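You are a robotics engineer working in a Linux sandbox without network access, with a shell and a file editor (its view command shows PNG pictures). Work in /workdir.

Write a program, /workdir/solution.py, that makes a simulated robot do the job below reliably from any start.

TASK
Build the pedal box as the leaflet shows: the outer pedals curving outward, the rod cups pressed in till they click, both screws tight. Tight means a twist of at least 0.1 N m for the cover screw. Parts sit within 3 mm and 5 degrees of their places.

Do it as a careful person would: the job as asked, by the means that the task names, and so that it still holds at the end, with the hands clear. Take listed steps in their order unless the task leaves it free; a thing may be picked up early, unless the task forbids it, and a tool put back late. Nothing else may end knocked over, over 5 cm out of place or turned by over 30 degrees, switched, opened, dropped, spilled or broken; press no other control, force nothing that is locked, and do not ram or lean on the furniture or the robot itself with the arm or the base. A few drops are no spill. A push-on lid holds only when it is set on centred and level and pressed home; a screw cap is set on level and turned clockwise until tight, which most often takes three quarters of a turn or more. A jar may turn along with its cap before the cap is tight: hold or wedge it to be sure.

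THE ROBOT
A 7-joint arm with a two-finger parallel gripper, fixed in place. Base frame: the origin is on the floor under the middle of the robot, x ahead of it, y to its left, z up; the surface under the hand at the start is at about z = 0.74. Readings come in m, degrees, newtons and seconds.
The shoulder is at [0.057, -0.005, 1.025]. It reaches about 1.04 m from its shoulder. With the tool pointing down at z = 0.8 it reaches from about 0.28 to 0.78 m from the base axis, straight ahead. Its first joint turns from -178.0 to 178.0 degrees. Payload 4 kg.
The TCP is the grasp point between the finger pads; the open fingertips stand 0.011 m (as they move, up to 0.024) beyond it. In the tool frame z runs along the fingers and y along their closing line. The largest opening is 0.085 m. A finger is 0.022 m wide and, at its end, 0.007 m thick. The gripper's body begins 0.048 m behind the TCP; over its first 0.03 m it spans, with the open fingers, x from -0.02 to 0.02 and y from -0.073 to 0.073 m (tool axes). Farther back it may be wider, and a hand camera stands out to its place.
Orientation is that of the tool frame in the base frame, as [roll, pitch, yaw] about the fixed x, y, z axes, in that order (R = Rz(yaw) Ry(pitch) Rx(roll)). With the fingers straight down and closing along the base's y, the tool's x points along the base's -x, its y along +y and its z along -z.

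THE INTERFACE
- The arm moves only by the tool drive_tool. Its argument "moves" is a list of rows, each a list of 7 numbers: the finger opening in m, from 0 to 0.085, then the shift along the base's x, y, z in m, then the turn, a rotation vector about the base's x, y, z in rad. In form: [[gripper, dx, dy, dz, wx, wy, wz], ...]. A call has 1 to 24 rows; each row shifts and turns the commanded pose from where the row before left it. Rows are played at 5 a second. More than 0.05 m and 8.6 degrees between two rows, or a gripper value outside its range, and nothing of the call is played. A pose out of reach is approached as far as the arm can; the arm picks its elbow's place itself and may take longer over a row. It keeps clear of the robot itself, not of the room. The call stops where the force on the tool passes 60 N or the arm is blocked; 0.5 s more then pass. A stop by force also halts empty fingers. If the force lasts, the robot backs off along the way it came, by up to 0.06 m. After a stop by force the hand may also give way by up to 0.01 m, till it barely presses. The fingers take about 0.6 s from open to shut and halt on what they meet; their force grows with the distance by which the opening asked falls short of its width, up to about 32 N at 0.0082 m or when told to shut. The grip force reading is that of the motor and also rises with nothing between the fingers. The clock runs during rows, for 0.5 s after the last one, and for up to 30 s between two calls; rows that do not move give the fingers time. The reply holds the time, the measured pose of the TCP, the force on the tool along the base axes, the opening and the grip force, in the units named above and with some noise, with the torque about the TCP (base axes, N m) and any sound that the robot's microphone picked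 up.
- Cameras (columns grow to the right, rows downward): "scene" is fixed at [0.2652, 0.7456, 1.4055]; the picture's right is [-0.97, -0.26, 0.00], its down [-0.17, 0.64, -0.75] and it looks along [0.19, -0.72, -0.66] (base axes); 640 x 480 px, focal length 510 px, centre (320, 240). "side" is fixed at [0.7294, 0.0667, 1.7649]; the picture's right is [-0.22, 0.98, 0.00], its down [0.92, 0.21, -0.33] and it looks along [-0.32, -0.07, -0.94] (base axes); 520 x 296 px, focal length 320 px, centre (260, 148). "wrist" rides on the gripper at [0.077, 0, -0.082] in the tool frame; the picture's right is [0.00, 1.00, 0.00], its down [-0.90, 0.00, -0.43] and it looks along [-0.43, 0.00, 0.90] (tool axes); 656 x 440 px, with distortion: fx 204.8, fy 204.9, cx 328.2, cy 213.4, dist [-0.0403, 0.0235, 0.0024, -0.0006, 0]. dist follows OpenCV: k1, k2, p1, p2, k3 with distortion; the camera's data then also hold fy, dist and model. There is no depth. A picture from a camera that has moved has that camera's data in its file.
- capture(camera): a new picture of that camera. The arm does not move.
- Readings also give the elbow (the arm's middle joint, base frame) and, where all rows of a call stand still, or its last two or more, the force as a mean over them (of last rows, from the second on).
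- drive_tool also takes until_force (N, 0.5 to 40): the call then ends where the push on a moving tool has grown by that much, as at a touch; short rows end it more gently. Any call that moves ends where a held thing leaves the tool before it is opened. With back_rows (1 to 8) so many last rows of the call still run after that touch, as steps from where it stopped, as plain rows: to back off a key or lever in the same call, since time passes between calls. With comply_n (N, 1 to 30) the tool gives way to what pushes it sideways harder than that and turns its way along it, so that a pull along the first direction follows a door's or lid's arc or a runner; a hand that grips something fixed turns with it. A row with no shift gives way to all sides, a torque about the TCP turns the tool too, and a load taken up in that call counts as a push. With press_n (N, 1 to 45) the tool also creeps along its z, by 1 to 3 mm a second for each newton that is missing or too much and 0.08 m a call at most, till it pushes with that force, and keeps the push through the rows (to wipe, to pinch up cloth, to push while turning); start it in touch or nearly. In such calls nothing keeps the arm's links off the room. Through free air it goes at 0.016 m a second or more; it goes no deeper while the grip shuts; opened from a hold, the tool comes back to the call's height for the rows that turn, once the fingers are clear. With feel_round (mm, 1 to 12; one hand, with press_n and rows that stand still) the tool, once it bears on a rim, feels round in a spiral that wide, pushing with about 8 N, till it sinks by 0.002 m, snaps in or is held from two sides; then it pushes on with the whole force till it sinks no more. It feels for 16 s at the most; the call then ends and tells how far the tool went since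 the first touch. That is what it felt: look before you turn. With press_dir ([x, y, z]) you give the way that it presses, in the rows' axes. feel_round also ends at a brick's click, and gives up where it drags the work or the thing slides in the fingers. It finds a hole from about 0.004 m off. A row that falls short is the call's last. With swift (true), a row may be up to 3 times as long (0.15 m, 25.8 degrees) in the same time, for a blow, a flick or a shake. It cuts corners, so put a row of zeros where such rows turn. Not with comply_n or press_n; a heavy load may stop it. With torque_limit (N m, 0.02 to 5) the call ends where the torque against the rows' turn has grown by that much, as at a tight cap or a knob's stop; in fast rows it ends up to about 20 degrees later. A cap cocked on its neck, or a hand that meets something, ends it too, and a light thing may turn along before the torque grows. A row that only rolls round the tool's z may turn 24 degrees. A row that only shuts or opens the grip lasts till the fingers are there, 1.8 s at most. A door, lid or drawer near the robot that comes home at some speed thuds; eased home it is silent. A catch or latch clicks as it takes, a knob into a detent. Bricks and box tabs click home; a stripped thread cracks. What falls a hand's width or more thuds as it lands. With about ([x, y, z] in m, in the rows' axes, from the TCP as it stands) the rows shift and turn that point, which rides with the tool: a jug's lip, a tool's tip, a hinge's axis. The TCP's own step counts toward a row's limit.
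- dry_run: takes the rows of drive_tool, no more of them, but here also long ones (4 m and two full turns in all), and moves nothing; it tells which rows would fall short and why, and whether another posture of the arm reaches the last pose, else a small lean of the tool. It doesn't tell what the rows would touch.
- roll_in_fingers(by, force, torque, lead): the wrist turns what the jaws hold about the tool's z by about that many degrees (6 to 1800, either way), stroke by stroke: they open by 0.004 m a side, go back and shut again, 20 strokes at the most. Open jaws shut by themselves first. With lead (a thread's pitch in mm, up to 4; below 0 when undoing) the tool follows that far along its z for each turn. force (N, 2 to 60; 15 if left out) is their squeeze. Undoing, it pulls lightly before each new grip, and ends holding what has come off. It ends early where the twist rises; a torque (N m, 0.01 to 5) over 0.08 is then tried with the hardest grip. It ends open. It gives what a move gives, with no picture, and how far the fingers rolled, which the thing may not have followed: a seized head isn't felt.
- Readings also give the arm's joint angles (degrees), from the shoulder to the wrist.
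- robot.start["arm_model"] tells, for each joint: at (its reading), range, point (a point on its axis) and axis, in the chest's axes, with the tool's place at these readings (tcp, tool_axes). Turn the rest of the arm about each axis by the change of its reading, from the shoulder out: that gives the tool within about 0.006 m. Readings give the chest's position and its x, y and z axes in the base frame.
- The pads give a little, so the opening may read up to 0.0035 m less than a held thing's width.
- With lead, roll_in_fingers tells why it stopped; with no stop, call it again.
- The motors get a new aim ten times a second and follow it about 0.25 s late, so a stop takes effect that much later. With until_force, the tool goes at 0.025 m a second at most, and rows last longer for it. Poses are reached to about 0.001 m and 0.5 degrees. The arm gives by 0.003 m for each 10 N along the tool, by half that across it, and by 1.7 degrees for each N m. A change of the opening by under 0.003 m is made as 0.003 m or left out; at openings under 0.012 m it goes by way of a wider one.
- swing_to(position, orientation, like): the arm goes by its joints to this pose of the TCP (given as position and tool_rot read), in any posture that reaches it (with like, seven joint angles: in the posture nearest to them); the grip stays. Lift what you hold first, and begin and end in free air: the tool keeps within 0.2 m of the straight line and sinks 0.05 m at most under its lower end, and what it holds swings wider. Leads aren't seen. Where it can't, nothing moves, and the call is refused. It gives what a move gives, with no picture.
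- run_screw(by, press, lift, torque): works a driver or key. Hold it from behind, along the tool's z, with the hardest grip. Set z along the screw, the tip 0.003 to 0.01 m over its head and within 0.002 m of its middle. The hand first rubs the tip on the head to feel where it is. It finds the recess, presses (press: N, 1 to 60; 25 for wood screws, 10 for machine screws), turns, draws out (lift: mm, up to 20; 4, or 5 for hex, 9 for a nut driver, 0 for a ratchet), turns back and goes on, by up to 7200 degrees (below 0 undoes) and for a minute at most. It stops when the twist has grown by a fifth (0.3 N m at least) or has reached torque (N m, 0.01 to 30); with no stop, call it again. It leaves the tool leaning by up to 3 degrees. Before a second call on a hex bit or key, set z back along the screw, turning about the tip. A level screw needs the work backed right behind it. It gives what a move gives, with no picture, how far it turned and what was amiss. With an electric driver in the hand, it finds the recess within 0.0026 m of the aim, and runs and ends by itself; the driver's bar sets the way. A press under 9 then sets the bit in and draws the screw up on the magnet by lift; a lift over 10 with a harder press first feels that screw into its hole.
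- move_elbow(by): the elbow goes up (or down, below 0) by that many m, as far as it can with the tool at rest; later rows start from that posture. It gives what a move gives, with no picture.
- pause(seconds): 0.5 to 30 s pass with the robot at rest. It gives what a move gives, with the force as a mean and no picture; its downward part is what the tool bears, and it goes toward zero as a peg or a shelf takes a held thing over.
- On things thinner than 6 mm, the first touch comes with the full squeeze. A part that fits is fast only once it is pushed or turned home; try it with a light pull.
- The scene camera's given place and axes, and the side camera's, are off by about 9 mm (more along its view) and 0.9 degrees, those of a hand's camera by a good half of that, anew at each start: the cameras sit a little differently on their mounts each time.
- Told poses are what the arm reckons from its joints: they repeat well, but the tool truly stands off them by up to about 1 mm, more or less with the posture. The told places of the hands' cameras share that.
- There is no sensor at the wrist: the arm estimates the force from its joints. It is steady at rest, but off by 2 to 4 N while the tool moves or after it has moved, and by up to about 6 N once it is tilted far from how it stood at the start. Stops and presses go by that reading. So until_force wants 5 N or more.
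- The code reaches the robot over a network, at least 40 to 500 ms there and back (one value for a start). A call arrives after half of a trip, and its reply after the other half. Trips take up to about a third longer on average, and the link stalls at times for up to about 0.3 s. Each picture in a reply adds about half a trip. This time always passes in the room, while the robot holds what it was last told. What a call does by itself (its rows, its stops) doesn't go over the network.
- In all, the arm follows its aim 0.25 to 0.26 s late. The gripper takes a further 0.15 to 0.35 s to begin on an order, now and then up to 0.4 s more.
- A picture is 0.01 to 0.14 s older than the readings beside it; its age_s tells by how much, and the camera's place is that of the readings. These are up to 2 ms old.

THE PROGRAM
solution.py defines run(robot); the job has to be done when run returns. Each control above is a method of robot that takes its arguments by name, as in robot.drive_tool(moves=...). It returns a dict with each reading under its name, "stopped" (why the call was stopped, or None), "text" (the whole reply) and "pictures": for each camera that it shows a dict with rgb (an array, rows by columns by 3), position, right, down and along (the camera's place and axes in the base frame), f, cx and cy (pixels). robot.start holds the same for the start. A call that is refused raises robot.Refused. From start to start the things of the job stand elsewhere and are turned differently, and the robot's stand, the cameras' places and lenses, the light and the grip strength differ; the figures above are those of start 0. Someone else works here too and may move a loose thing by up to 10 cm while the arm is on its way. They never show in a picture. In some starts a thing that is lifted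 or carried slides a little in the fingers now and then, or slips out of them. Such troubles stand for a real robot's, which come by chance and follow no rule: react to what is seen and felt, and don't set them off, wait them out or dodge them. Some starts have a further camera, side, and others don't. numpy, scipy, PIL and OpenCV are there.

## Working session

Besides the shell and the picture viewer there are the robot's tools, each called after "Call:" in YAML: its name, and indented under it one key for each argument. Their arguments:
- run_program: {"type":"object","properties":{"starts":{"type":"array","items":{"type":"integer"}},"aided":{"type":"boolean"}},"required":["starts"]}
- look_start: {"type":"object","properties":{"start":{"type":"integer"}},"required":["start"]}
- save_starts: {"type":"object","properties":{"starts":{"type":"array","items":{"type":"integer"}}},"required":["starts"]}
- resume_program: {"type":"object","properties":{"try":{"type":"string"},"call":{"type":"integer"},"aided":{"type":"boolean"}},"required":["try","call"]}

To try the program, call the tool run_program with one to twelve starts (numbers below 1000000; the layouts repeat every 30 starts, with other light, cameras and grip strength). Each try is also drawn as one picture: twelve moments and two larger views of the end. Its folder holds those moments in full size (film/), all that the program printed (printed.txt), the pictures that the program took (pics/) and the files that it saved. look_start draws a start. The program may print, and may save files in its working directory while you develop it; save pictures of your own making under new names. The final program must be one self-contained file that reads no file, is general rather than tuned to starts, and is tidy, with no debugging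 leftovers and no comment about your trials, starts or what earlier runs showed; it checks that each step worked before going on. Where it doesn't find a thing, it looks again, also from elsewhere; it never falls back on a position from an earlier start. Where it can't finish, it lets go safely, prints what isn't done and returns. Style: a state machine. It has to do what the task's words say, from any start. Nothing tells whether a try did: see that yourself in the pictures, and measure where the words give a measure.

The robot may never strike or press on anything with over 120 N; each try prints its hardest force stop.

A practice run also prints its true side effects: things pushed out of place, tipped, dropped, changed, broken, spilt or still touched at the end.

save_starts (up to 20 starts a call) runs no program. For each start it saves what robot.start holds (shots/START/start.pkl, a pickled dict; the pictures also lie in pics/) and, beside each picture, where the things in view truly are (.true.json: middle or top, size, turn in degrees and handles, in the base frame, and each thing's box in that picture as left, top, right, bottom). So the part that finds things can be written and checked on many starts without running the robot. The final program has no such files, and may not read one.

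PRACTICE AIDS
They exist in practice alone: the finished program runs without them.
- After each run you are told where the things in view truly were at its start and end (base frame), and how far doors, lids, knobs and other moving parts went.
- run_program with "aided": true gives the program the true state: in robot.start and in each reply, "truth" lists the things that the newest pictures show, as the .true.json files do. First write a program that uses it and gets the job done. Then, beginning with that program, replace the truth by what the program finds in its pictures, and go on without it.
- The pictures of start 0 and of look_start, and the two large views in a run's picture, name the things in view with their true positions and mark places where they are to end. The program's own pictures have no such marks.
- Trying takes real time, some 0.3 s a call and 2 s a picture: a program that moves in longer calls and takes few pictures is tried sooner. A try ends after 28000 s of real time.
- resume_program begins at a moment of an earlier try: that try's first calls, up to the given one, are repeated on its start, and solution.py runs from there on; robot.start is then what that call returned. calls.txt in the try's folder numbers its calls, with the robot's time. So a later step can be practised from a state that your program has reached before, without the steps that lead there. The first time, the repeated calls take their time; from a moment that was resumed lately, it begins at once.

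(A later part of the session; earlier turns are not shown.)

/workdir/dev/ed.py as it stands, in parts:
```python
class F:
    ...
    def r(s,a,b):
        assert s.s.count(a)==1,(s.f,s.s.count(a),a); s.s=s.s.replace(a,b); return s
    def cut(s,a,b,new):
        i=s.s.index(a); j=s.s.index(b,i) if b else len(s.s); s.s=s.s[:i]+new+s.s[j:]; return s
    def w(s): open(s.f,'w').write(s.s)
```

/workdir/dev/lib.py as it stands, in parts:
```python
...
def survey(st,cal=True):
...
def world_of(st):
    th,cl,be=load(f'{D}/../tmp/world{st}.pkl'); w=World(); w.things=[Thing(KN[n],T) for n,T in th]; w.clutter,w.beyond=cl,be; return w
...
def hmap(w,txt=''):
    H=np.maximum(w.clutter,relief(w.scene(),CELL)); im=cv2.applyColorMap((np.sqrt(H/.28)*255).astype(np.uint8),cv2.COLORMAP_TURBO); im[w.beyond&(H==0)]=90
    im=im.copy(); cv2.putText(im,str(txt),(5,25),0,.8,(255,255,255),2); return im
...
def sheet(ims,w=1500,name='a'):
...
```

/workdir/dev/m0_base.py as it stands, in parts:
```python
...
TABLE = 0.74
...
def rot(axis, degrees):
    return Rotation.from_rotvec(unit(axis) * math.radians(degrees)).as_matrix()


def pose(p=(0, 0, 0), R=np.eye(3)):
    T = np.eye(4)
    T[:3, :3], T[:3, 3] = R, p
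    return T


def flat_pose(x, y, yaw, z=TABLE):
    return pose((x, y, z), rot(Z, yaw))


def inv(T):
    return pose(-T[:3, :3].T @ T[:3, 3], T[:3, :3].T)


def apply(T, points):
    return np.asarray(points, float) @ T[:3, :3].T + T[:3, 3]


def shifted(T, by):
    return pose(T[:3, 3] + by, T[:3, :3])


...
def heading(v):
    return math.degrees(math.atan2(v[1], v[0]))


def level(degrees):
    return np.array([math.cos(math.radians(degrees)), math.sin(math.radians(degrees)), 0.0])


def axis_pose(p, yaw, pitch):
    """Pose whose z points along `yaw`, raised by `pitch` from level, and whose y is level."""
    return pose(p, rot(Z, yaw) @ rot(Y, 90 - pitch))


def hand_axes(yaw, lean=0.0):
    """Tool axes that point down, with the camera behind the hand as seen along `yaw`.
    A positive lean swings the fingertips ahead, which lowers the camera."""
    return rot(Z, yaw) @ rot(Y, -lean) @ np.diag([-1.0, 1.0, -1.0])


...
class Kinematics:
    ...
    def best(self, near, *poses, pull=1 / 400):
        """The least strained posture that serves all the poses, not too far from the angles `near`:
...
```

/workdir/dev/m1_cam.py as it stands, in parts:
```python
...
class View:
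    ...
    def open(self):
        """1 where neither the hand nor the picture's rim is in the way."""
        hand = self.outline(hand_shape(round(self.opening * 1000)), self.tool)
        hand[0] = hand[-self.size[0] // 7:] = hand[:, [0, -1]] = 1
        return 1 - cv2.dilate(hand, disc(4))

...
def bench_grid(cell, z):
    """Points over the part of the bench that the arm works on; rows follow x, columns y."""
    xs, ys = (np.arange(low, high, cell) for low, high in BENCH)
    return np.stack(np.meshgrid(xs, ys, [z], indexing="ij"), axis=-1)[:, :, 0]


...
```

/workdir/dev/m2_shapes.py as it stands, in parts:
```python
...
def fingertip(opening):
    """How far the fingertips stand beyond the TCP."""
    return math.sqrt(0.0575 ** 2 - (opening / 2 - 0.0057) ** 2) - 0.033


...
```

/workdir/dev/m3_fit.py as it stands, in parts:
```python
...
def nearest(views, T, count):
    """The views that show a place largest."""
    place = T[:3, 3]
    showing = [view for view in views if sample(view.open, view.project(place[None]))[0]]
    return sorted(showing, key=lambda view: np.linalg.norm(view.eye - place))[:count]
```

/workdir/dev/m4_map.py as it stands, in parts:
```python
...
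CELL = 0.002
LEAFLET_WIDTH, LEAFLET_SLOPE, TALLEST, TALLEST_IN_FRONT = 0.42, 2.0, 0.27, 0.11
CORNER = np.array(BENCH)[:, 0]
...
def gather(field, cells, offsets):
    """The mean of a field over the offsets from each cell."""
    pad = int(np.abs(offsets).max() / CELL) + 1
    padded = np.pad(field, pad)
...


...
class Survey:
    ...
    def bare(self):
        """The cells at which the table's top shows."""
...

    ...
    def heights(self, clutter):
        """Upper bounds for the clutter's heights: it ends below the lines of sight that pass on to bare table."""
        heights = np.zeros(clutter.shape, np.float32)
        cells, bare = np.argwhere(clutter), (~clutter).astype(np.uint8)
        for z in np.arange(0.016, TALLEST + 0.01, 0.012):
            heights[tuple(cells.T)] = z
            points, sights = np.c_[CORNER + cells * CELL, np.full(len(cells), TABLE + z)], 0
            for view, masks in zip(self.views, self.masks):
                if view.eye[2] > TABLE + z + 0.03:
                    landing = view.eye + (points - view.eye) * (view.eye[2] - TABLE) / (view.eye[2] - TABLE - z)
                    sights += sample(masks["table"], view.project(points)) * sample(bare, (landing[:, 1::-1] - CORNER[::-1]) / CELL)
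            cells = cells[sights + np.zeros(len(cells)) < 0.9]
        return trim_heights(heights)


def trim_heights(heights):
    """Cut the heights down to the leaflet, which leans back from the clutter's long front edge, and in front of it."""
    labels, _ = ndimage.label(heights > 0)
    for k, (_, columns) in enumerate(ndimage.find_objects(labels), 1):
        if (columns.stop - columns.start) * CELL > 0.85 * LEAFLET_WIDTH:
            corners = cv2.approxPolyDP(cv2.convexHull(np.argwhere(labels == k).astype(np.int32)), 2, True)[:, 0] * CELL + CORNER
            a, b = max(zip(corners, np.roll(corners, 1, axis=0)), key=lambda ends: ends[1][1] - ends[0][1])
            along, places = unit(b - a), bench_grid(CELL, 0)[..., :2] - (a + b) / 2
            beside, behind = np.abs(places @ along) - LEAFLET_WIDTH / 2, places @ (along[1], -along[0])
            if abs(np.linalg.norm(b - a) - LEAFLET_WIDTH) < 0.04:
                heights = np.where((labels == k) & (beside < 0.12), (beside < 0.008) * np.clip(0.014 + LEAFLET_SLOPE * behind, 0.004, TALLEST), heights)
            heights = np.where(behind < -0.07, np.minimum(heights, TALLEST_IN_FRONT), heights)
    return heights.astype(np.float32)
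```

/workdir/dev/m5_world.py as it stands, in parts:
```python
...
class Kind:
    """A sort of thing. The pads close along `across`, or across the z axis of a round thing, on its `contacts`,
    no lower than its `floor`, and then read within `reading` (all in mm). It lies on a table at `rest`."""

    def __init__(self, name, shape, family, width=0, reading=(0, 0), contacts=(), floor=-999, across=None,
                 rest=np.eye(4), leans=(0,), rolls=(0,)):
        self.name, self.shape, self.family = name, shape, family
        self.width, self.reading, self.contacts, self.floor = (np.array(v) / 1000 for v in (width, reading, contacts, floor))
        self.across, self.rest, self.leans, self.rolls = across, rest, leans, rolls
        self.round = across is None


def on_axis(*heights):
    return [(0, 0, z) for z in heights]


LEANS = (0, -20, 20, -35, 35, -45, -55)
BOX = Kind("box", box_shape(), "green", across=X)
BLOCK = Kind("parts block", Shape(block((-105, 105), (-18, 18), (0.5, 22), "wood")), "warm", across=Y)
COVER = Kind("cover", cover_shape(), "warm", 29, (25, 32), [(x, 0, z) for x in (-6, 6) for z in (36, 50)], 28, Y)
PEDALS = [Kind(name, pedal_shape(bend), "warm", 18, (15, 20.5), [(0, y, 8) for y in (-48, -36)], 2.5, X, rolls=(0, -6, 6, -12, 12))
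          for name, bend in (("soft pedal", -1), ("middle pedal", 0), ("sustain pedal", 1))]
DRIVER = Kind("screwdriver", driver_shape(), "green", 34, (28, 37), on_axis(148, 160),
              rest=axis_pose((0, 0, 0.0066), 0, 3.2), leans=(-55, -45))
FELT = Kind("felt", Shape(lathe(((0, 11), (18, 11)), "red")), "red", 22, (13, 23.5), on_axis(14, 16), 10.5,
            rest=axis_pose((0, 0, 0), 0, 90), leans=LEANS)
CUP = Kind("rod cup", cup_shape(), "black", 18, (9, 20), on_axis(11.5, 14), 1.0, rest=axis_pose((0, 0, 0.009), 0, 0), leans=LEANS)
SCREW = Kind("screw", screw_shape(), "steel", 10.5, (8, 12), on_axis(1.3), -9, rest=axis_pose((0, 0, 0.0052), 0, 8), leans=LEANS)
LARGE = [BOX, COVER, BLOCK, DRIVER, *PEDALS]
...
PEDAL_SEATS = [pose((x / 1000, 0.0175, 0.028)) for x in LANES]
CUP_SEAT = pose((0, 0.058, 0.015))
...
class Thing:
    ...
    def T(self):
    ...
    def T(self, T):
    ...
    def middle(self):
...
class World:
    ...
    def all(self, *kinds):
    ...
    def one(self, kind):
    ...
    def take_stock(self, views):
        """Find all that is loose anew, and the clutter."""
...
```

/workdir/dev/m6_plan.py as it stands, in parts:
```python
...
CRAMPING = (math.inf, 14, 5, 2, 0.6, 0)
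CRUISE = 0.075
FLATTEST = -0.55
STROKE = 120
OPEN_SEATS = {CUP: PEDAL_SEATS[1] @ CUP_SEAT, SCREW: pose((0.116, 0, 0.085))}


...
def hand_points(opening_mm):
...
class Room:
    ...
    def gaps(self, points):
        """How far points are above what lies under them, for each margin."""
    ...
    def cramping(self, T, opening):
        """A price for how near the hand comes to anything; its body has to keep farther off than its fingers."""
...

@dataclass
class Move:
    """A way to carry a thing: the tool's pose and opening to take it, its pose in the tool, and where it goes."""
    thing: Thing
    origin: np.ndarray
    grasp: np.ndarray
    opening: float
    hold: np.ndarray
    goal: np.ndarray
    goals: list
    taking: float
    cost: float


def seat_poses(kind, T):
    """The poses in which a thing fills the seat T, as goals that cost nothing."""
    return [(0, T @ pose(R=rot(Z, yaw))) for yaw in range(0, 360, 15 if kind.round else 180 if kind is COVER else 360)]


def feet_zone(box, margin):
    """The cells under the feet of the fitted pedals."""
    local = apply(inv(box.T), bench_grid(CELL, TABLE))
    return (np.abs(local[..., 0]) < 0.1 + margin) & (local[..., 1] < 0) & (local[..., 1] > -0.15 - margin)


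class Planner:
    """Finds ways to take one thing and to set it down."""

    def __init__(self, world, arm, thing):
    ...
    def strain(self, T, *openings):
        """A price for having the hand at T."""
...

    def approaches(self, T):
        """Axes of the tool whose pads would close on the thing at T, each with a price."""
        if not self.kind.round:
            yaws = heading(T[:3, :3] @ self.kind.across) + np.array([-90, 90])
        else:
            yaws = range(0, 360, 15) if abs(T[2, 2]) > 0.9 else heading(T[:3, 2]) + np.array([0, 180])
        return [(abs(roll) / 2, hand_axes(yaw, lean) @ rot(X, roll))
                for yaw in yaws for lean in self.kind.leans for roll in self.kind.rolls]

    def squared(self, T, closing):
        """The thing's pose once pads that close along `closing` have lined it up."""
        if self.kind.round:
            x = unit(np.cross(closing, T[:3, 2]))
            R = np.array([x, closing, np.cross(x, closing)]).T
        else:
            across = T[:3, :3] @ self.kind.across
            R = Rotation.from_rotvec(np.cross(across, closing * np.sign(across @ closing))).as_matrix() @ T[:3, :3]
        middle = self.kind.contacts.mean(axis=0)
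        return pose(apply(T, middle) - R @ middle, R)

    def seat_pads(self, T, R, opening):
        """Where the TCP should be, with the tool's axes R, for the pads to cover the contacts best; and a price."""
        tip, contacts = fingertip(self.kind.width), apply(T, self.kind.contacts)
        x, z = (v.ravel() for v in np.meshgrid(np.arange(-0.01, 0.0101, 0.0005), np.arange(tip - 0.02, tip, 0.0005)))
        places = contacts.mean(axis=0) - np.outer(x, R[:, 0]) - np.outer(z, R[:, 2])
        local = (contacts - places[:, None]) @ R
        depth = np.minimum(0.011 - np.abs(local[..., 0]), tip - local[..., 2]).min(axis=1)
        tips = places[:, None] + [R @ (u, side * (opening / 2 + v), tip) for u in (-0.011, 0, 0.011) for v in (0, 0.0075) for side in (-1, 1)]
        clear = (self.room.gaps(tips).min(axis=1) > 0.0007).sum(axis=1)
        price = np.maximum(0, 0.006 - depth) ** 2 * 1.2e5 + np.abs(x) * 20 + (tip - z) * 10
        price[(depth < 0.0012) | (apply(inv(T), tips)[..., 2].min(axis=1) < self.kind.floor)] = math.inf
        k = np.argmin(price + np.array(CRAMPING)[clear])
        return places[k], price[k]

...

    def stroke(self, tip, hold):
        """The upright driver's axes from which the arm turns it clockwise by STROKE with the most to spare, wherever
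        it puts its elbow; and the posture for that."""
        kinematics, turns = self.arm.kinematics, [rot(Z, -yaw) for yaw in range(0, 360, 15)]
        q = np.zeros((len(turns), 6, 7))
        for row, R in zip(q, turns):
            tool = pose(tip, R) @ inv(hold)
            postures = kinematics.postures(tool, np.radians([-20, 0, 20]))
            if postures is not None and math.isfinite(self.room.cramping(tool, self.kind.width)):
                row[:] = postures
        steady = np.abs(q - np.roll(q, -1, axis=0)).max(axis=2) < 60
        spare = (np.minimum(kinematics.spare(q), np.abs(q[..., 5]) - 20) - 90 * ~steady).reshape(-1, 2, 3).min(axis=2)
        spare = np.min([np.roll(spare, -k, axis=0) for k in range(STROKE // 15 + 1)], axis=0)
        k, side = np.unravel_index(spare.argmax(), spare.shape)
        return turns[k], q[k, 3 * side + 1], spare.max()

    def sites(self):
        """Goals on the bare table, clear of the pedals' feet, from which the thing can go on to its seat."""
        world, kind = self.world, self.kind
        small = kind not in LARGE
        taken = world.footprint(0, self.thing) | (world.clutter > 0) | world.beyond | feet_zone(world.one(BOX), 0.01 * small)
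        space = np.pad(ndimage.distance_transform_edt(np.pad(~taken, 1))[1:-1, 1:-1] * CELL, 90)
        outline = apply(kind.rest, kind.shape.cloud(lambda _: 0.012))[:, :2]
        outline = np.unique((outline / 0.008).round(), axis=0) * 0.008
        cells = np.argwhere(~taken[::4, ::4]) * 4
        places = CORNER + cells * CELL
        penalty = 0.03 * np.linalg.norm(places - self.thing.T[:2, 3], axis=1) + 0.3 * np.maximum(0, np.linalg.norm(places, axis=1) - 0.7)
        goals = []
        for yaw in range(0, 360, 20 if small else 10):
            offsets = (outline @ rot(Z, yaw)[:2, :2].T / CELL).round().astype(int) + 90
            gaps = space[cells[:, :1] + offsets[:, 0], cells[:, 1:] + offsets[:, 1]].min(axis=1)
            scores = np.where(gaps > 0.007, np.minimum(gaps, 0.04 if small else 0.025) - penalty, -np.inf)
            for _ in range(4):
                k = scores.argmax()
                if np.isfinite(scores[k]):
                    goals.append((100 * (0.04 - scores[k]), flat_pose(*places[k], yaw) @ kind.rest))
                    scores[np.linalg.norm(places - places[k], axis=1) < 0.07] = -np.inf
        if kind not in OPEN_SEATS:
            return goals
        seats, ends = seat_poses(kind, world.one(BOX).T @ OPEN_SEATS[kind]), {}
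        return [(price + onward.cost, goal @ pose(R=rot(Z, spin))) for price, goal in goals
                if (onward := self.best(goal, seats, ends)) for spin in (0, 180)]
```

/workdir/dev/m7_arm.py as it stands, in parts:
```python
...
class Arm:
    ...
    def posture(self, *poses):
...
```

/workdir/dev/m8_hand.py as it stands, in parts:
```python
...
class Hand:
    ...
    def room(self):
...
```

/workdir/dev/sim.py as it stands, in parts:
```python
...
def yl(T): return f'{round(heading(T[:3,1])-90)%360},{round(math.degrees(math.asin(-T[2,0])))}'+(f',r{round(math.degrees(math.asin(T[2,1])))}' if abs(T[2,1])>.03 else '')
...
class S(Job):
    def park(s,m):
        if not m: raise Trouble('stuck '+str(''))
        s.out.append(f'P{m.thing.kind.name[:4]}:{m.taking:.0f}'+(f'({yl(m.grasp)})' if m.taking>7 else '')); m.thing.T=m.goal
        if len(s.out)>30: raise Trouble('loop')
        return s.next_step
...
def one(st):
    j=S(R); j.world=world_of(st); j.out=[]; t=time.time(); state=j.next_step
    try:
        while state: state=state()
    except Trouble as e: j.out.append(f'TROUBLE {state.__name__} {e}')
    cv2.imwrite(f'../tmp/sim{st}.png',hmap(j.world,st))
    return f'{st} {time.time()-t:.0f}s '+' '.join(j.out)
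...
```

View /workdir/tmp/a.png

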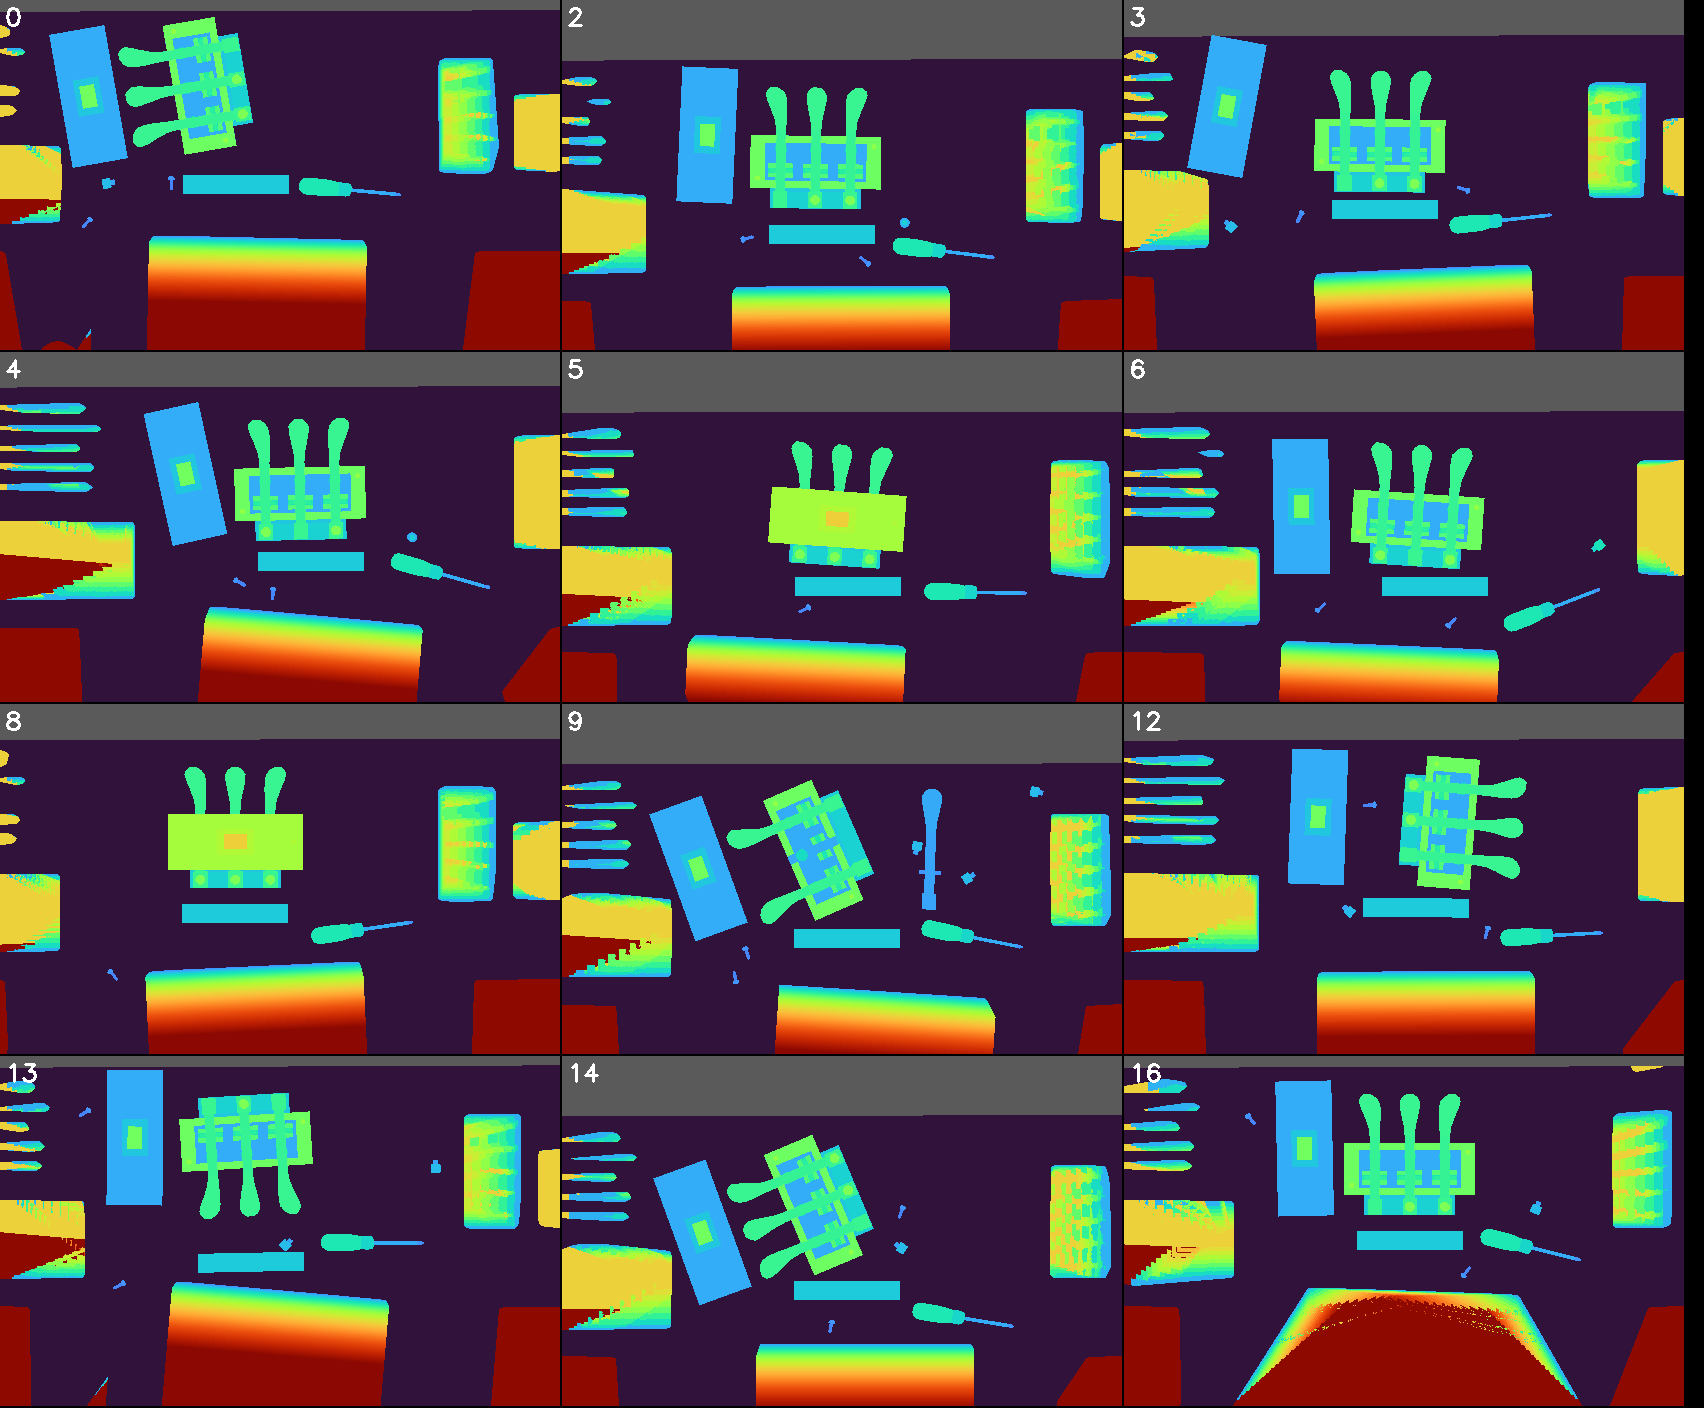

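```bash
cd /workdir/dev; cat > t4.py <<'EOF'
"why has a thing no plan? t4.py layout (x,y)"
from lib import *
from sim import S,R,yl
for a in sys.argv[1:]:
    st,p=eval(a); j=S(R); j.world=w=world_of(st); th=min(w.all(FELT,CUP,SCREW),key=lambda t:np.linalg.norm(t.middle[:2]-p))
    w.things=[t for t in w.things if t is th or t.kind in (BOX,BLOCK,DRIVER,COVER)]
    print(st,th.kind.name,th.middle,'axis',th.T[:3,2]); P=Planner(w,j.arm,th); out=[]
    for price,Rr in P.approaches(th.T):
        held=P.squared(th.T,Rr[:,1]); o=th.kind.width+.005; place,sh=P.seat_pads(held,Rr,o); G=pose(place,Rr)
        pts=hand_points(round(o*1000)); g=P.room.gaps(apply(G,pts))[:,0]; b=j.arm.posture(shifted(G,CRUISE*Z),G)
        out.append(f'{yl(G)}: p{sh:.0f} cr{P.room.cramping(G,o):.0f} ik{b[0] if b else -1:.0f} {g.min()*1000:.0f}@{pts[g.argmin(),2]*1000:.0f}')
    print(' | '.join(out[:14]))
    g=P.sites(); m=P.best(th.T,g); print(len(g),m and (yl(m.grasp),m.taking,m.cost))
EOF
python t4.py "16,(.54,.38)" "14,(.62,.235)" "13,(.46,.43)" "0,(.6,-.22)" "2,(.69,.245)" "5,(.755,.05)" "8,(.78,-.21)"; tail -4 /tmp/bash_jobs.1000/9de1d843d53b/stdout | cut -c1-300
```

```text
16 rod cup [0.5421 0.3845 0.749 ] axis [ 0.9228 -0.3854  0.    ]
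337,0: p0 cr0 ik0 3@24 | 337,-20: p1 cr0 ik0 1@24 | 337,20: p0 cr0 ik0 1@24 | 337,-35: p2 crinf ik-1 -13@-310 | 337,35: p0 cr0 ik0 1@24 | 337,-45: p2 crinf ik-1 -93@-257 | 337,-55: p2 crinf ik-1 -151@-230 | 157,0: p0 cr0 ik1 3@24 | 157,-20: p0 cr0 ik0 1@24 | 157,20: p1 cr0 ik0 1@24 | 157,-35: p0 cr0 ik0 1@24 | 157,35: p2 crinf ik-1 -14@-310 | 157,-45: p0 cr0 ik0 1@24 | 157,-55: p0 cr0 ik0 1@24
80 ('337,0', np.float64(0.23175000000000004), np.float64(5.337838042120495))
14 rod cup [0.6212 0.2352 0.749 ] axis [0.5645 0.8254 0.    ]
56,0: p0 cr0 ik1 3@24 | 56,-20: p1 cr0 ik2 1@24 | 56,20: p0 cr0 ik0 1@24 | 56,-35: p2 cr0 ik-1 1@24 | 56,35: p0 crinf ik0 -15@-86 | 56,-45: p2 cr0 ik-1 1@24 | 56,-55: p2 cr0 ik-1 1@24 | 236,0: p0 cr0 ik0 3@24 | 236,-20: p0 cr0 ik0 1@24 | 236,20: p1 cr0 ik1 1@24 | 236,-35: p0 cr0 ik0 1@24 | 236,35: p2 cr0 ik-1 1@24 | 236,-45: p0 crinf ik0 1@24 | 236,-55: p0 crinf ik0 -20@-98
104 ('236,0', np.float64(0.33469115592702814), np.float64(3.075109105481286))
13 rod cup [0.4599 0.4306 0.749 ] axis [0.9997 0.0242 0.    ]
1,0: p0 crinf ik0 -24@-59 | 1,-20: p1 crinf ik0 -23@-59 | 1,20: p0 crinf ik0 -26@-59 | 1,-35: p2 crinf ik-1 -36@-59 | 1,35: p0 crinf ik0 -36@-67 | 1,-45: p2 crinf ik-1 -45@-55 | 1,-55: p2 crinf ik-1 -43@-56 | 181,0: p0 crinf ik0 -24@-59 | 181,-20: p0 crinf ik0 -25@-59 | 181,20: p1 crinf ik0 -23@-59 | 181,-35: p0 crinf ik0 -36@-67 | 181,35: p2 crinf ik-1 -35@-55 | 181,-45: p0 crinf ik0 -42@-63 | 181,-55: p0 crinf ik0 -46@-73
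74 None
0 rod cup [ 0.6052 -0.2236  0.749 ] axis [ 0.203  -0.9792  0.    ]
282,0: p0 cr0 ik0 3@24 | 282,-20: p1 crinf ik0 -171@-94 | 282,20: p0 cr0 ik0 1@24 | 282,-35: p2 crinf ik1 -202@-86 | 282,35: p0 cr0 ik0 1@24 | 282,-45: p2 crinf ik-1 -220@-86 | 282,-55: p2 crinf ik-1 -240@-86 | 102,0: p0 crinf ik0 -155@-86 | 102,-20: p0 cr0 ik0 1@24 | 102,20: p1 crinf ik0 -194@-86 | 102,-35: p0 cr0 ik0 1@24 | 102,35: p2 crinf ik2 -228@-86 | 102,-45: p0 cr0 ik0 1@24 | 102,-55: p0 cr1 ik0 1@24
80 ('282,0', np.float64(0.8301112759057726), np.float64(4.3768273196487675))
2 rod cup [0.6847 0.2445 0.752 ] axis [ 0.  0. -1.]
0,0: pinf crinf ik0 -17@24 | 0,-20: pinf crinf ik-1 -16@24 | 0,20: pinf crinf ik0 -23@24 | 0,-35: pinf crinf ik-1 -14@24 | 0,35: pinf crinf ik0 -26@24 | 0,-45: pinf crinf ik-1 -54@-310 | 0,-55: pinf crinf ik-1 -128@-283 | 15,0: pinf crinf ik1 -17@24 | 15,-20: pinf crinf ik-1 -16@24 | 15,20: pinf crinf ik0 -23@24 | 15,-35: pinf crinf ik-1 -14@24 | 15,35: pinf crinf ik0 -41@-86 | 15,-45: pinf crinf ik-1 -41@-310 | 15,-55: pinf crinf ik-1 -121@-297
64 None
5 screw [0.754  0.0443 0.7441] axis [-0.4469  0.8837  0.1392]
117,0: p0 crinf ik1 -14@17 | 117,-20: pinf crinf ik0 -14@24 | 117,20: p2 cr14 ik-1 1@24 | 117,-35: pinf crinf ik0 -12@24 | 117,35: p2 crinf ik-1 -16@-148 | 117,-45: pinf crinf ik0 -9@24 | 117,-55: p2 crinf ik0 -13@10 | 297,0: p0 crinf ik0 -15@18 | 297,-20: p2 cr14 ik-1 1@24 | 297,20: pinf crinf ik0 -37@19 | 297,-35: p2 cr14 ik-1 1@24 | 297,35: pinf crinf ik0 -36@14 | 297,-45: p1 cr14 ik-1 1@24 | 297,-55: p1 crinf ik-1 -48@-310
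28 None
8 screw [ 0.7808 -0.2146  0.7441] axis [-0.7536 -0.6424  0.1392]
220,0: p0 crinf ik-1 -30@-86 | 220,-20: pinf crinf ik0 -14@24 | 220,20: p1 crinf ik-1 -131@-86 | 220,-35: pinf crinf ik0 -12@24 | 220,35: p1 crinf ik-1 -200@-118 | 220,-45: pinf crinf ik0 -18@-150 | 220,-55: p2 crinf ik0 -63@-118 | 40,0: p0 cr0 ik-1 1@24 | 40,-20: p1 crinf ik-1 1@24 | 40,20: pinf crinf ik0 -44@-100 | 40,-35: p1 crinf ik-1 -104@-190 | 40,35: pinf crinf ik0 -94@-86 | 40,-45: p1 crinf ik-1 -158@-163 | 40,-55: p1 crinf ik-1 -201@-122
30 None
24 38s felt:2/5 felt:1/5 Pfelt:4 felt:1/14 Prod :1 sust:0/6 soft:3/5 midd:8/5(2,0,r-12) rod :2/3 rod :10/5(108,-45) TROUBLE fit_cup stuck 
25 47s felt:3/6 felt:2/2 felt:1/14 Pcove:1 sust:1/5 midd:1/5 soft:0/6 rod :3/1 TROUBLE fit_cup stuck 
26 39s felt:2/5 Pfelt:2 felt:1/14 Pfelt:2 felt:1/14 soft:0/5 sust:0/5 midd:8/5(0,0,r-12) rod :2/4 rod :6/2 Prod :0 rod :2/1 cove:1/0 scre:2/2 Pscre:5 scre:2/2 drv:5(265,-45)[-93, -81]
27 47s felt:4/5 felt:1/14 Pfelt:2 felt:1/14 Pcove:1 Prod :1 sust:1/5 midd:1/5 Psoft:1 Psoft:0 Psoft:
```

```bash
cd /workdir/dev; ps aux | grep sim.py | head -5 | cut -c1-150; tail -5 /tmp/bash_jobs.1000/9de1d843d53b/stdout | cut -c1-400; cat /tmp/bash_jobs.1000/9de1d843d53b/stderr | tail -5; kill -- -$(cat /tmp/bash_jobs.1000/9de1d843d53b/pid); cat ed.py; python - <<'EOF'
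from lib import *
ims=[]
for st,p in ((4,(.66,-.27,.78)),(16,(.8,.05,.8))):
    s,cam,V,truth=survey(st); vs=nearest(V,pose(p),3)
    ims+=[v.rgb[:,:,::-1][:, 60:600] for v in vs]
print(sorted({t['name'] for t in truth}))
sheet(ims,1640)
EOF
```

```text
agent     5393  0.0  0.0   4320  2668 ?        S    01:59   0:00 grep sim.py
25 47s felt:3/6 felt:2/2 felt:1/14 Pcove:1 sust:1/5 midd:1/5 soft:0/6 rod :3/1 TROUBLE fit_cup stuck 
26 39s felt:2/5 Pfelt:2 felt:1/14 Pfelt:2 felt:1/14 soft:0/5 sust:0/5 midd:8/5(0,0,r-12) rod :2/4 rod :6/2 Prod :0 rod :2/1 cove:1/0 scre:2/2 Pscre:5 scre:2/2 drv:5(265,-45)[-93, -81]
27 47s felt:4/5 felt:1/14 Pfelt:2 felt:1/14 Pcove:1 Prod :1 sust:1/5 midd:1/5 Psoft:1 Psoft:0 Psoft:0 Psoft:0 Psoft:0 Psoft:0 Psoft:0 Psoft:0 Psoft:0 Psoft:0 Psoft:0 Psoft:0 Psoft:0 Psoft:0 Psoft:0 Psoft:0 Psoft:0 Psoft:0 Psoft:0 Psoft:0 Psoft:0 Psoft:0 Psoft:0 TROUBLE fit_pedal loop
28 28s felt:4/5 felt:1/14 Pfelt:2 felt:1/14 Prod :1 midd:6/5 soft:0/5 sust:0/5 rod :2/3 rod :2/18 TROUBLE fit_cup stuck 
29 181s felt:2/5 felt:2/2 felt:2/2 Pscre:1 Prod :1 soft:0/5 sust:0/5 midd:5/5 rod :2/3 rod :3/4 Pcove:1 Pcove:1 Pcove:1 Pcove:1 Pcove:1 Pcove:1 Pcove:1 Pcove:1 Pcove:1 Pcove:1 Pcove:1 Pcove:1 Pcove:1 Pcove:1 Pcove:1 Pcove:1 Pcove:1 Pcove:1 Pcove:1 Pcove:1 Pcove:1 TROUBLE fit_cup loop

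real	11m35.483s
user	19m46.191s
sys	0m17.260s
class F:
    def __init__(s,f): s.f=f; s.s=open(f).read()
    def r(s,a,b):
        assert s.s.count(a)==1,(s.f,s.s.count(a),a); s.s=s.s.replace(a,b); return s
    def cut(s,a,b,new):
        i=s.s.index(a); j=s.s.index(b,i) if b else len(s.s); s.s=s.s[:i]+new+s.s[j:]; return s
    def w(s): open(s.f,'w').write(s.s)
['black plug', 'blue plug', 'cover screw', 'cross screwdriver', 'felt buffer', 'hammer head', 'leaflet', 'parts block', 'pedal box', 'pedal box cover', 'red plug', 'rod cup', 'soft pedal', 'sostenuto pedal', 'sustain pedal', 'yellow plug']bash: kill: (-5318) - No such process
```

View /workdir/tmp/a.png

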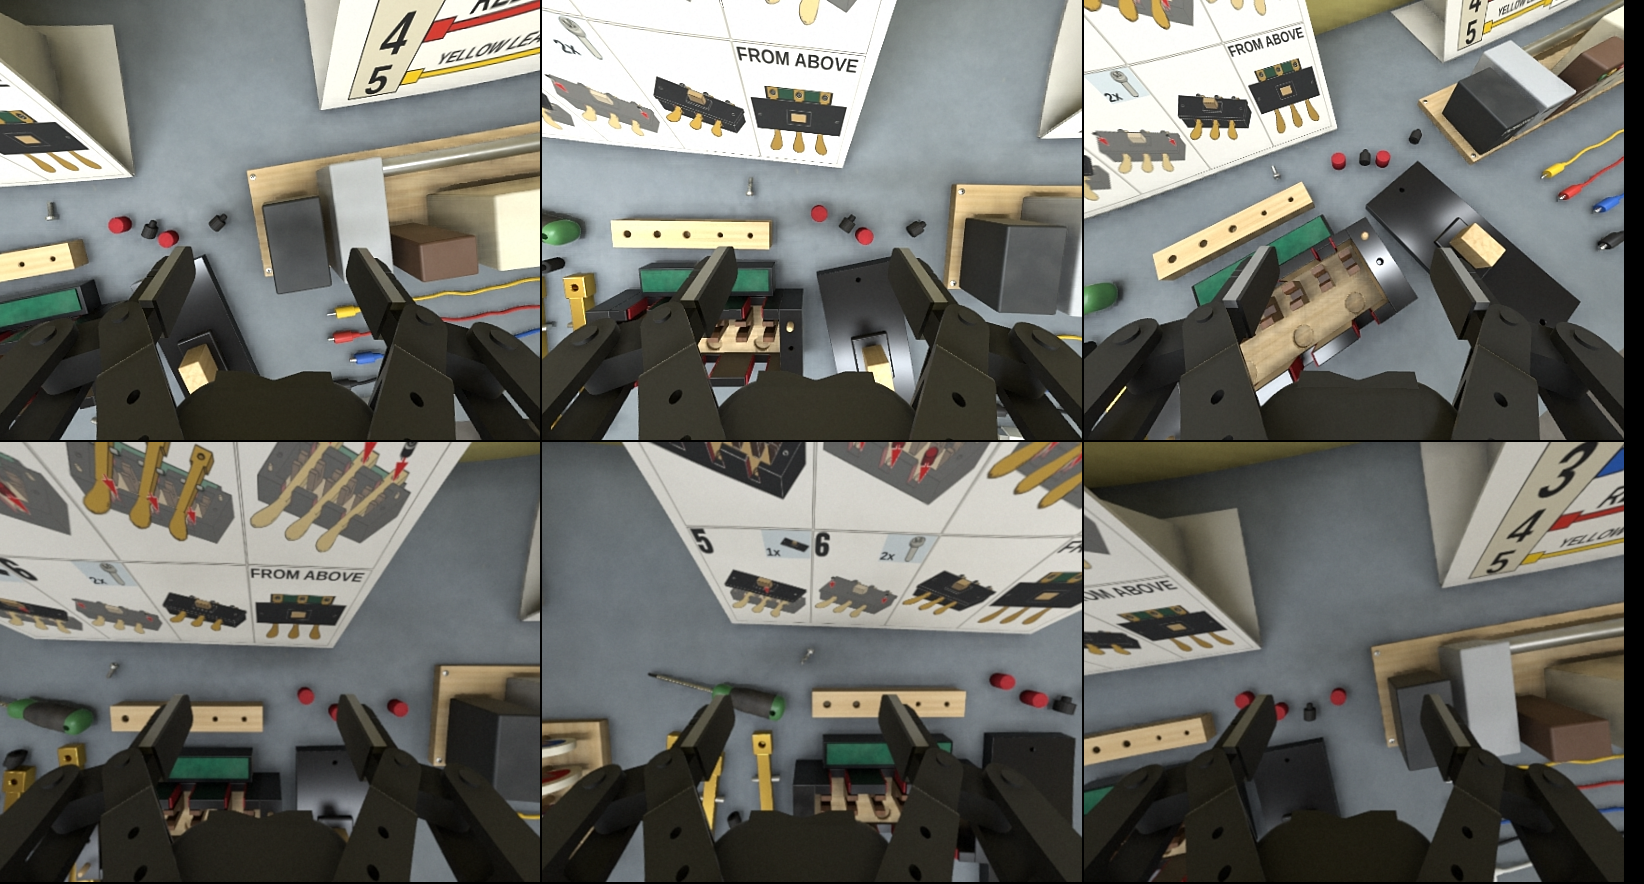

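```bash
cd /workdir/dev; cat > a2.py <<'EOF'
from ed import F
f=F('m6_plan.py')
f.r('STROKE = 120\nOPEN_SEATS = {CUP: PEDAL_SEATS[1] @ CUP_SEAT, SCREW: pose((0.116, 0, 0.085))}\n','STROKE = 90\nOVER_BOX = pose((0, 0, 0.115))\n')
f.cut('@dataclass\nclass Move','def feet_zone','''@dataclass
class Goal:
    """A pose for a thing, the lowest that the fingertips may come there, and a price."""
    T: np.ndarray
    floor: float
    price: float = 0


@dataclass
class Move:
    """A way to carry a thing: the tool's pose and opening to take it, its pose in the tool, and where it goes."""
    thing: Thing
    origin: np.ndarray
    grasp: np.ndarray
    opening: float
    hold: np.ndarray
    goal: np.ndarray
    goals: list
    taking: float
    cost: float


def seat_goals(kind, T):
    """The poses in which a thing fills the seat T."""
    return [Goal(T @ pose(R=rot(Z, yaw)), T[2, 3] + kind.floor) for yaw in range(0, 360, 15 if kind.round else 180 if kind is COVER else 360)]


''')
f.cut('    def approaches(','    def squared','''    def approaches(self, T):
        """Axes of the tool whose pads would close on the thing at T, each with a price."""
        kind, rolls = self.kind, self.kind.rolls
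        if not kind.round:
            yaws = heading(T[:3, :3] @ kind.across) + np.array([-90, 90])
        elif abs(T[2, 2]) > 0.9:
            yaws, rolls = range(0, 360, 15), [0]
        else:
            yaws = heading(T[:3, 2]) + np.array([0, 180])
        return [(abs(roll) / 2, rot(level(yaw), roll) @ hand_axes(yaw, lean)) for roll in rolls for yaw in yaws for lean in kind.leans]

''')
f.cut('    def seat_pads(','    def stroke','''    def seat_pads(self, T, R, opening, goal):
        """Where the TCP should be, with the tool's axes R, for the pads to cover two contacts best; and a price."""
        tip, contacts = fingertip(self.kind.width), apply(T, self.kind.contacts)
        x, z = (v.ravel() for v in np.meshgrid(np.arange(-0.014, 0.0141, 0.0005), np.arange(tip - 0.02, tip + 0.003, 0.0005)))
        places = contacts.mean(axis=0) - np.outer(x, R[:, 0]) - np.outer(z, R[:, 2])
        local = (contacts - places[:, None]) @ R
        depth = np.sort(np.minimum(0.011 - np.abs(local[..., 0]), tip - local[..., 2]), axis=1)[:, -2]
        tips = places[:, None] + [R @ (u, side * (opening / 2 + v), tip) for u in (-0.011, 0, 0.011) for v in (0, 0.0075) for side in (-1, 1)]
        clear = (self.room.gaps(tips).min(axis=1) > TIP_GAP).sum(axis=1)
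        price = np.maximum(0, 0.006 - depth) ** 2 * 1.2e5 + np.abs(x) * 20 + (tip - z) * 10
        price[(depth < 0.0012) | (apply(goal.T @ inv(T), tips)[..., 2].min(axis=1) < goal.floor)] = math.inf
        k = np.argmin(price + np.array(CRAMPING)[clear])
        return places[k], price[k]

    def best(self, T, goals, ends=None):
        """The cheapest Move from T to one of the goals, or None."""
        ends, best, least = {} if ends is None else ends, None, math.inf
        ups = np.array([goal.T[2, :3] for goal in goals])
        for (price, R), (gap, fee) in itertools.product(self.approaches(T) if goals else (), GAPS):
            held, opening = self.squared(T, R[:, 1]), self.kind.width + 2 * gap
            slopes = ups @ held[:3, :3].T @ R[:, 2]
            if price + fee >= least or slopes.min() > FLATTEST:
                continue
            place, shallow = self.seat_pads(held, R, opening, goals[slopes.argmin()])
            grasp, taking = pose(place, R), price + fee + shallow
            if taking >= least or (taking := taking + self.strain(grasp, opening, self.kind.width)) >= least:
                continue
            hold = inv(grasp) @ held
            key = (hold.round(3) + 0).tobytes()
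            if key not in ends:
                ends[key] = self.end(hold, goals)
            placing, goal = ends[key]
            if taking + placing < least:
                least = taking + placing
                best = Move(self.thing, T, grasp, opening, hold, goal, goals, taking, least)
        return best

    def end(self, hold, goals):
        """The cheapest of the goals' poses for a thing that is held so, with its price."""
        least, choice = math.inf, None
        for goal in sorted(goals, key=lambda goal: goal.price):
            tool = goal.T @ inv(hold)
            price = goal.price + 3 * max(0, tool[2, 2] + 0.95) + 10 * max(0, tool[2, 2] + 0.8) * (tool[2, 0] < 0)
            if price < least and (price := price + self.strain(tool, self.release, self.kind.width)) < least:
                least, choice = price, goal.T
        if self.kind is DRIVER and choice is not None and choice[2, 2] > 0.9:
            least += sum(max(0, 20 - self.stroke(screw.T[:3, 3], hold)[2]) for screw in self.world.all(SCREW)) / 2
        return least, choice

''')
f.r("FLATTEST = -0.55\n","FLATTEST = -0.55\nTIP_GAP = 0.0007\nGAPS = ((0.005, 0), (0.0025, 1.5))\n")
f.r("goals.append((100 * (0.04 - scores[k]), flat_pose(*places[k], yaw) @ kind.rest))","goals.append(Goal(flat_pose(*places[k], yaw) @ kind.rest, TABLE + TIP_GAP / 2, 100 * (0.04 - scores[k])))")
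f.cut("        if kind not in OPEN_SEATS",None,'''        if kind not in (CUP, SCREW):
            return goals
        seats, ends = seat_goals(kind, world.one(BOX).T @ OVER_BOX), {}
        return [Goal(goal.T @ pose(R=rot(Z, spin)), goal.floor, goal.price + onward.cost) for goal in goals
                if (onward := self.best(goal.T, seats, ends)) for spin in ((0, 180) if kind is CUP else (0, 180))]
'''.replace("((0, 180) if kind is CUP else (0, 180))","(0, 180)"))
f.w()
f=F('m5_world.py')
f.r("LEANS = (0, -20, 20, -35, 35, -45, -55)","LEANS = (0, -10, 10, -20, 20, -35, 35, -45, 45, -55)\nROLLS = (0, -6, 6, -12, 12, -17, 17)")
f.r('[(x, 0, z) for x in (-6, 6) for z in (36, 50)]','[(-6, 0, 36), (6, 0, 36)]')
f.r('rolls=(0, -6, 6, -12, 12))','rolls=ROLLS[:5])')
f.r('leans=(-55, -45))','leans=(-58, -52, -45))')
f.r('on_axis(11.5, 14), 1.0, rest=axis_pose((0, 0, 0.009), 0, 0), leans=LEANS)','on_axis(1.5, 4, 6.5, 9, 11.5, 14), 1.0,\n           rest=axis_pose((0, 0, 0.009), 0, 0), leans=LEANS, rolls=ROLLS)')
f.r('on_axis(1.3), -9, rest=axis_pose((0, 0, 0.0052), 0, 8), leans=LEANS)','on_axis(1.2, 1.4), -9,\n             rest=axis_pose((0, 0, 0.0052), 0, 8), leans=LEANS, rolls=ROLLS[:3])')
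f.r('''on its `contacts`,
    no lower than its `floor`, and then read within `reading` (all in mm). It lies on a table at `rest`."""''','''on two of its `contacts`,
    and then read within `reading`; in its seat they stay over its `floor` (all in mm). It lies on a table at `rest`."""''')
f.w()
f=F('m9_job.py'); f.s=f.s.replace('seat_poses','seat_goals'); f.w()
f=F('sim.py'); f.s=f.s.replace('seat_poses','seat_goals').replace("len(s.out)>30","len(s.out)>24").replace("    cv2.imwrite(","    pickle.dump(([(t.kind.name,t.T) for t in j.world.things],j.world.clutter,j.world.beyond),open(f'../tmp/worldend{st}.pkl','wb'))\n    cv2.imwrite("); f.w()
f=F('m4_map.py')
f.r("        return trim_heights(heights)\n","        return self.trim(heights)\n")
f.cut("\n\ndef trim_heights",None,'''
    def leaflet(self):
        """The pose of the leaflet's front edge, the longest straight border beyond which the table is covered."""
        cells, half = np.argwhere(self.bare[:-1] & ~self.bare[1:]), LEAFLET_WIDTH / 2
        edge = np.c_[np.zeros(60), np.linspace(0.006 - half, half - 0.006, 60), np.zeros(60)]
        ends = np.array([(0.008, side * (half + off), 0) for side in (-1, 1) for off in (0.008, 0.014, 0.02)])
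        covered, yaws = (~self.bare).astype(np.float32), np.arange(-15, 15.1, 0.5)
        scores = np.array([sum(weight * gather(covered, cells, points @ rot(Z, yaw)[:2].T) for weight, points in (
            (1, edge + 0.006 * X), (-1, edge - 0.002 * X), (0.3, np.r_[edge[:3], edge[-3:]] + 0.008 * X), (-0.3, ends))) for yaw in yaws])
        i, j = np.unravel_index(scores.argmax(), scores.shape)
        return flat_pose(*(CORNER + cells[j] * CELL), yaws[i]) if scores.max() > 0.8 else None

    def trim(self, heights):
        """Cut the heights down to the leaflet, which leans back from its front edge, and in front of it."""
        front, grid = self.leaflet(), bench_grid(CELL, TABLE)
        if front is None:
            return heights
        behind, beside, _ = np.abs(apply(inv(front), grid) + 0.004 * X).transpose(2, 0, 1)
        behind, beside = apply(inv(front), grid)[..., 0], beside - LEAFLET_WIDTH / 2
        wedge = (beside < 0.008) * np.clip(0.014 + LEAFLET_SLOPE * behind, 0.004, TALLEST)
        heights = np.where((behind > -0.003) & (beside < 0.012 + 0.8 * np.minimum(behind, 0.14)), wedge, heights)
        return np.where(grid[..., 0] < front[0, 3], np.minimum(heights, TALLEST_IN_FRONT), heights).astype(np.float32)
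''')
f.r('''        behind, beside, _ = np.abs(apply(inv(front), grid) + 0.004 * X).transpose(2, 0, 1)
        behind, beside = apply(inv(front), grid)[..., 0], beside - LEAFLET_WIDTH / 2
''','''        local = apply(inv(front), grid)
        behind, beside = local[..., 0], np.abs(local[..., 1]) - LEAFLET_WIDTH / 2
''')
f.w()
EOF
python a2.py; ls -la ../tmp/world1[4-7].pkl ../tmp/world29.pkl; time python t.py small
```

```text
-rw-r--r-- 1 agent agent 982837 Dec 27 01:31 ../tmp/world14.pkl
-rw-r--r-- 1 agent agent 982837 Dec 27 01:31 ../tmp/world15.pkl
-rw-r--r-- 1 agent agent 982837 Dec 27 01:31 ../tmp/world16.pkl
-rw-r--r-- 1 agent agent 982837 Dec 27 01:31 ../tmp/world17.pkl
-rw-r--r-- 1 agent agent 982837 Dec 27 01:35 ../tmp/world29.pkl
0 10s 0.58/0.17 0.67/0.27 0.48/0.15 
1 13s 0.77/0.15 0.54/0.20 0.61/0.18 
2 10s 0.57/0.11 0.56/0.20 0.46/0.11 
3 11s 0.73/0.18 0.55/0.28 0.64/0.10 
4 10s 0.82/0.16 0.67/0.21 0.61/0.10 
5 10s 0.70/0.20 0.63/0.28 0.47/0.12 
6 11s 0.78/0.17 0.54/0.22 0.52/0.13 
7 9s 0.79/0.20 0.48/0.23 0.50/0.09 
8 11s 0.73/0.17 0.52/0.24 0.63/0.12 
9 10s 0.76/0.16 0.57/0.20 0.52/0.13 
10 9s 0.71/0.20 0.44/0.26 0.59/0.08 
11 9s 0.86/0.16 0.41/0.25 0.60/0.17 
12 9s 0.76/0.17 0.57/0.25 0.58/0.11 
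13 10s 0.76/0.18 0.62/0.30 0.45/0.14 
14 10s 0.66/0.17 0.53/0.20 0.55/0.18 
15 9s 0.76/0.18 0.55/0.00 0.59/0.14 
16 10s 0.78/0.15 0.56/0.02 0.49/0.10 
17 10s 0.72/0.18 0.49/0.17 0.51/0.25 
18 10s 0.52/0.18 0.58/0.22 0.60/0.11 
19 10s 0.75/0.17 0.67/0.24 0.46/0.21 
20 9s 0.71/0.19 0.52/0.25 0.53/0.08 
21 9s 0.79/0.19 0.64/0.25 0.00/0.09 ([], ['screw'])
22 10s 0.72/0.14 0.52/0.23 0.62/0.25 
23 9s 0.64/0.15 0.44/0.19 0.58/0.12 
24 10s 0.67/0.16 0.71/0.25 0.47/0.17 
25 10s 0.63/0.19 0.58/0.11 0.66/0.14 
26 10s 0.67/0.22 0.69/0.30 0.50/0.15 
27 9s 0.64/0.18 0.53/0.24 0.66/0.18 
28 10s 0.76/0.12 0.57/0.18 0.56/0.36 
29 9s 0.79/0.18 0.50/0.23 0.62/0.12 
real	2m30.780s
user	4m49.855s
sys	0m4.361s
```

```bash
cd /workdir/dev; python - <<'EOF'
from lib import *
ims=[cv2.resize(hmap(world_of(st),st),None,fx=.55,fy=.55,interpolation=cv2.INTER_AREA) for st in range(30)]
sheet(ims,1560)
s,cam,V,truth=survey(21); print([t['centre'] for t in truth if t['name']=='cover screw'],[t.middle for t in world_of(21).all(SCREW)])
s,cam,V,truth=survey(28); import lib; lib.DEBUG=[]; w=world_of(28); w.take_stock(V); print([d for d in lib.DEBUG if d[0]=='screw'][:4],[t['centre'] for t in truth if t['name']=='cover screw'])
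EOF
(time python sim.py > ../tmp/sim.txt 2>&1) 2>&1 | grep real & sleep 1
```

```text
[[0.405, 0.121, 0.744], [0.638, -0.13, 0.744]] []
[('screw', np.float32(0.5952118), array([0.7088, 0.296 , 0.7441])), ('screw', np.float32(0.5558593), array([0.8194, 0.0114, 0.7441])), ('screw', np.float32(0.35807353), array([0.6574, 0.4415, 0.7441])), ('screw', np.float32(0.19127831), array([ 0.4566, -0.424 ,  0.7441]))] [[0.82, 0.011, 0.744], [0.709, 0.295, 0.744]]
```

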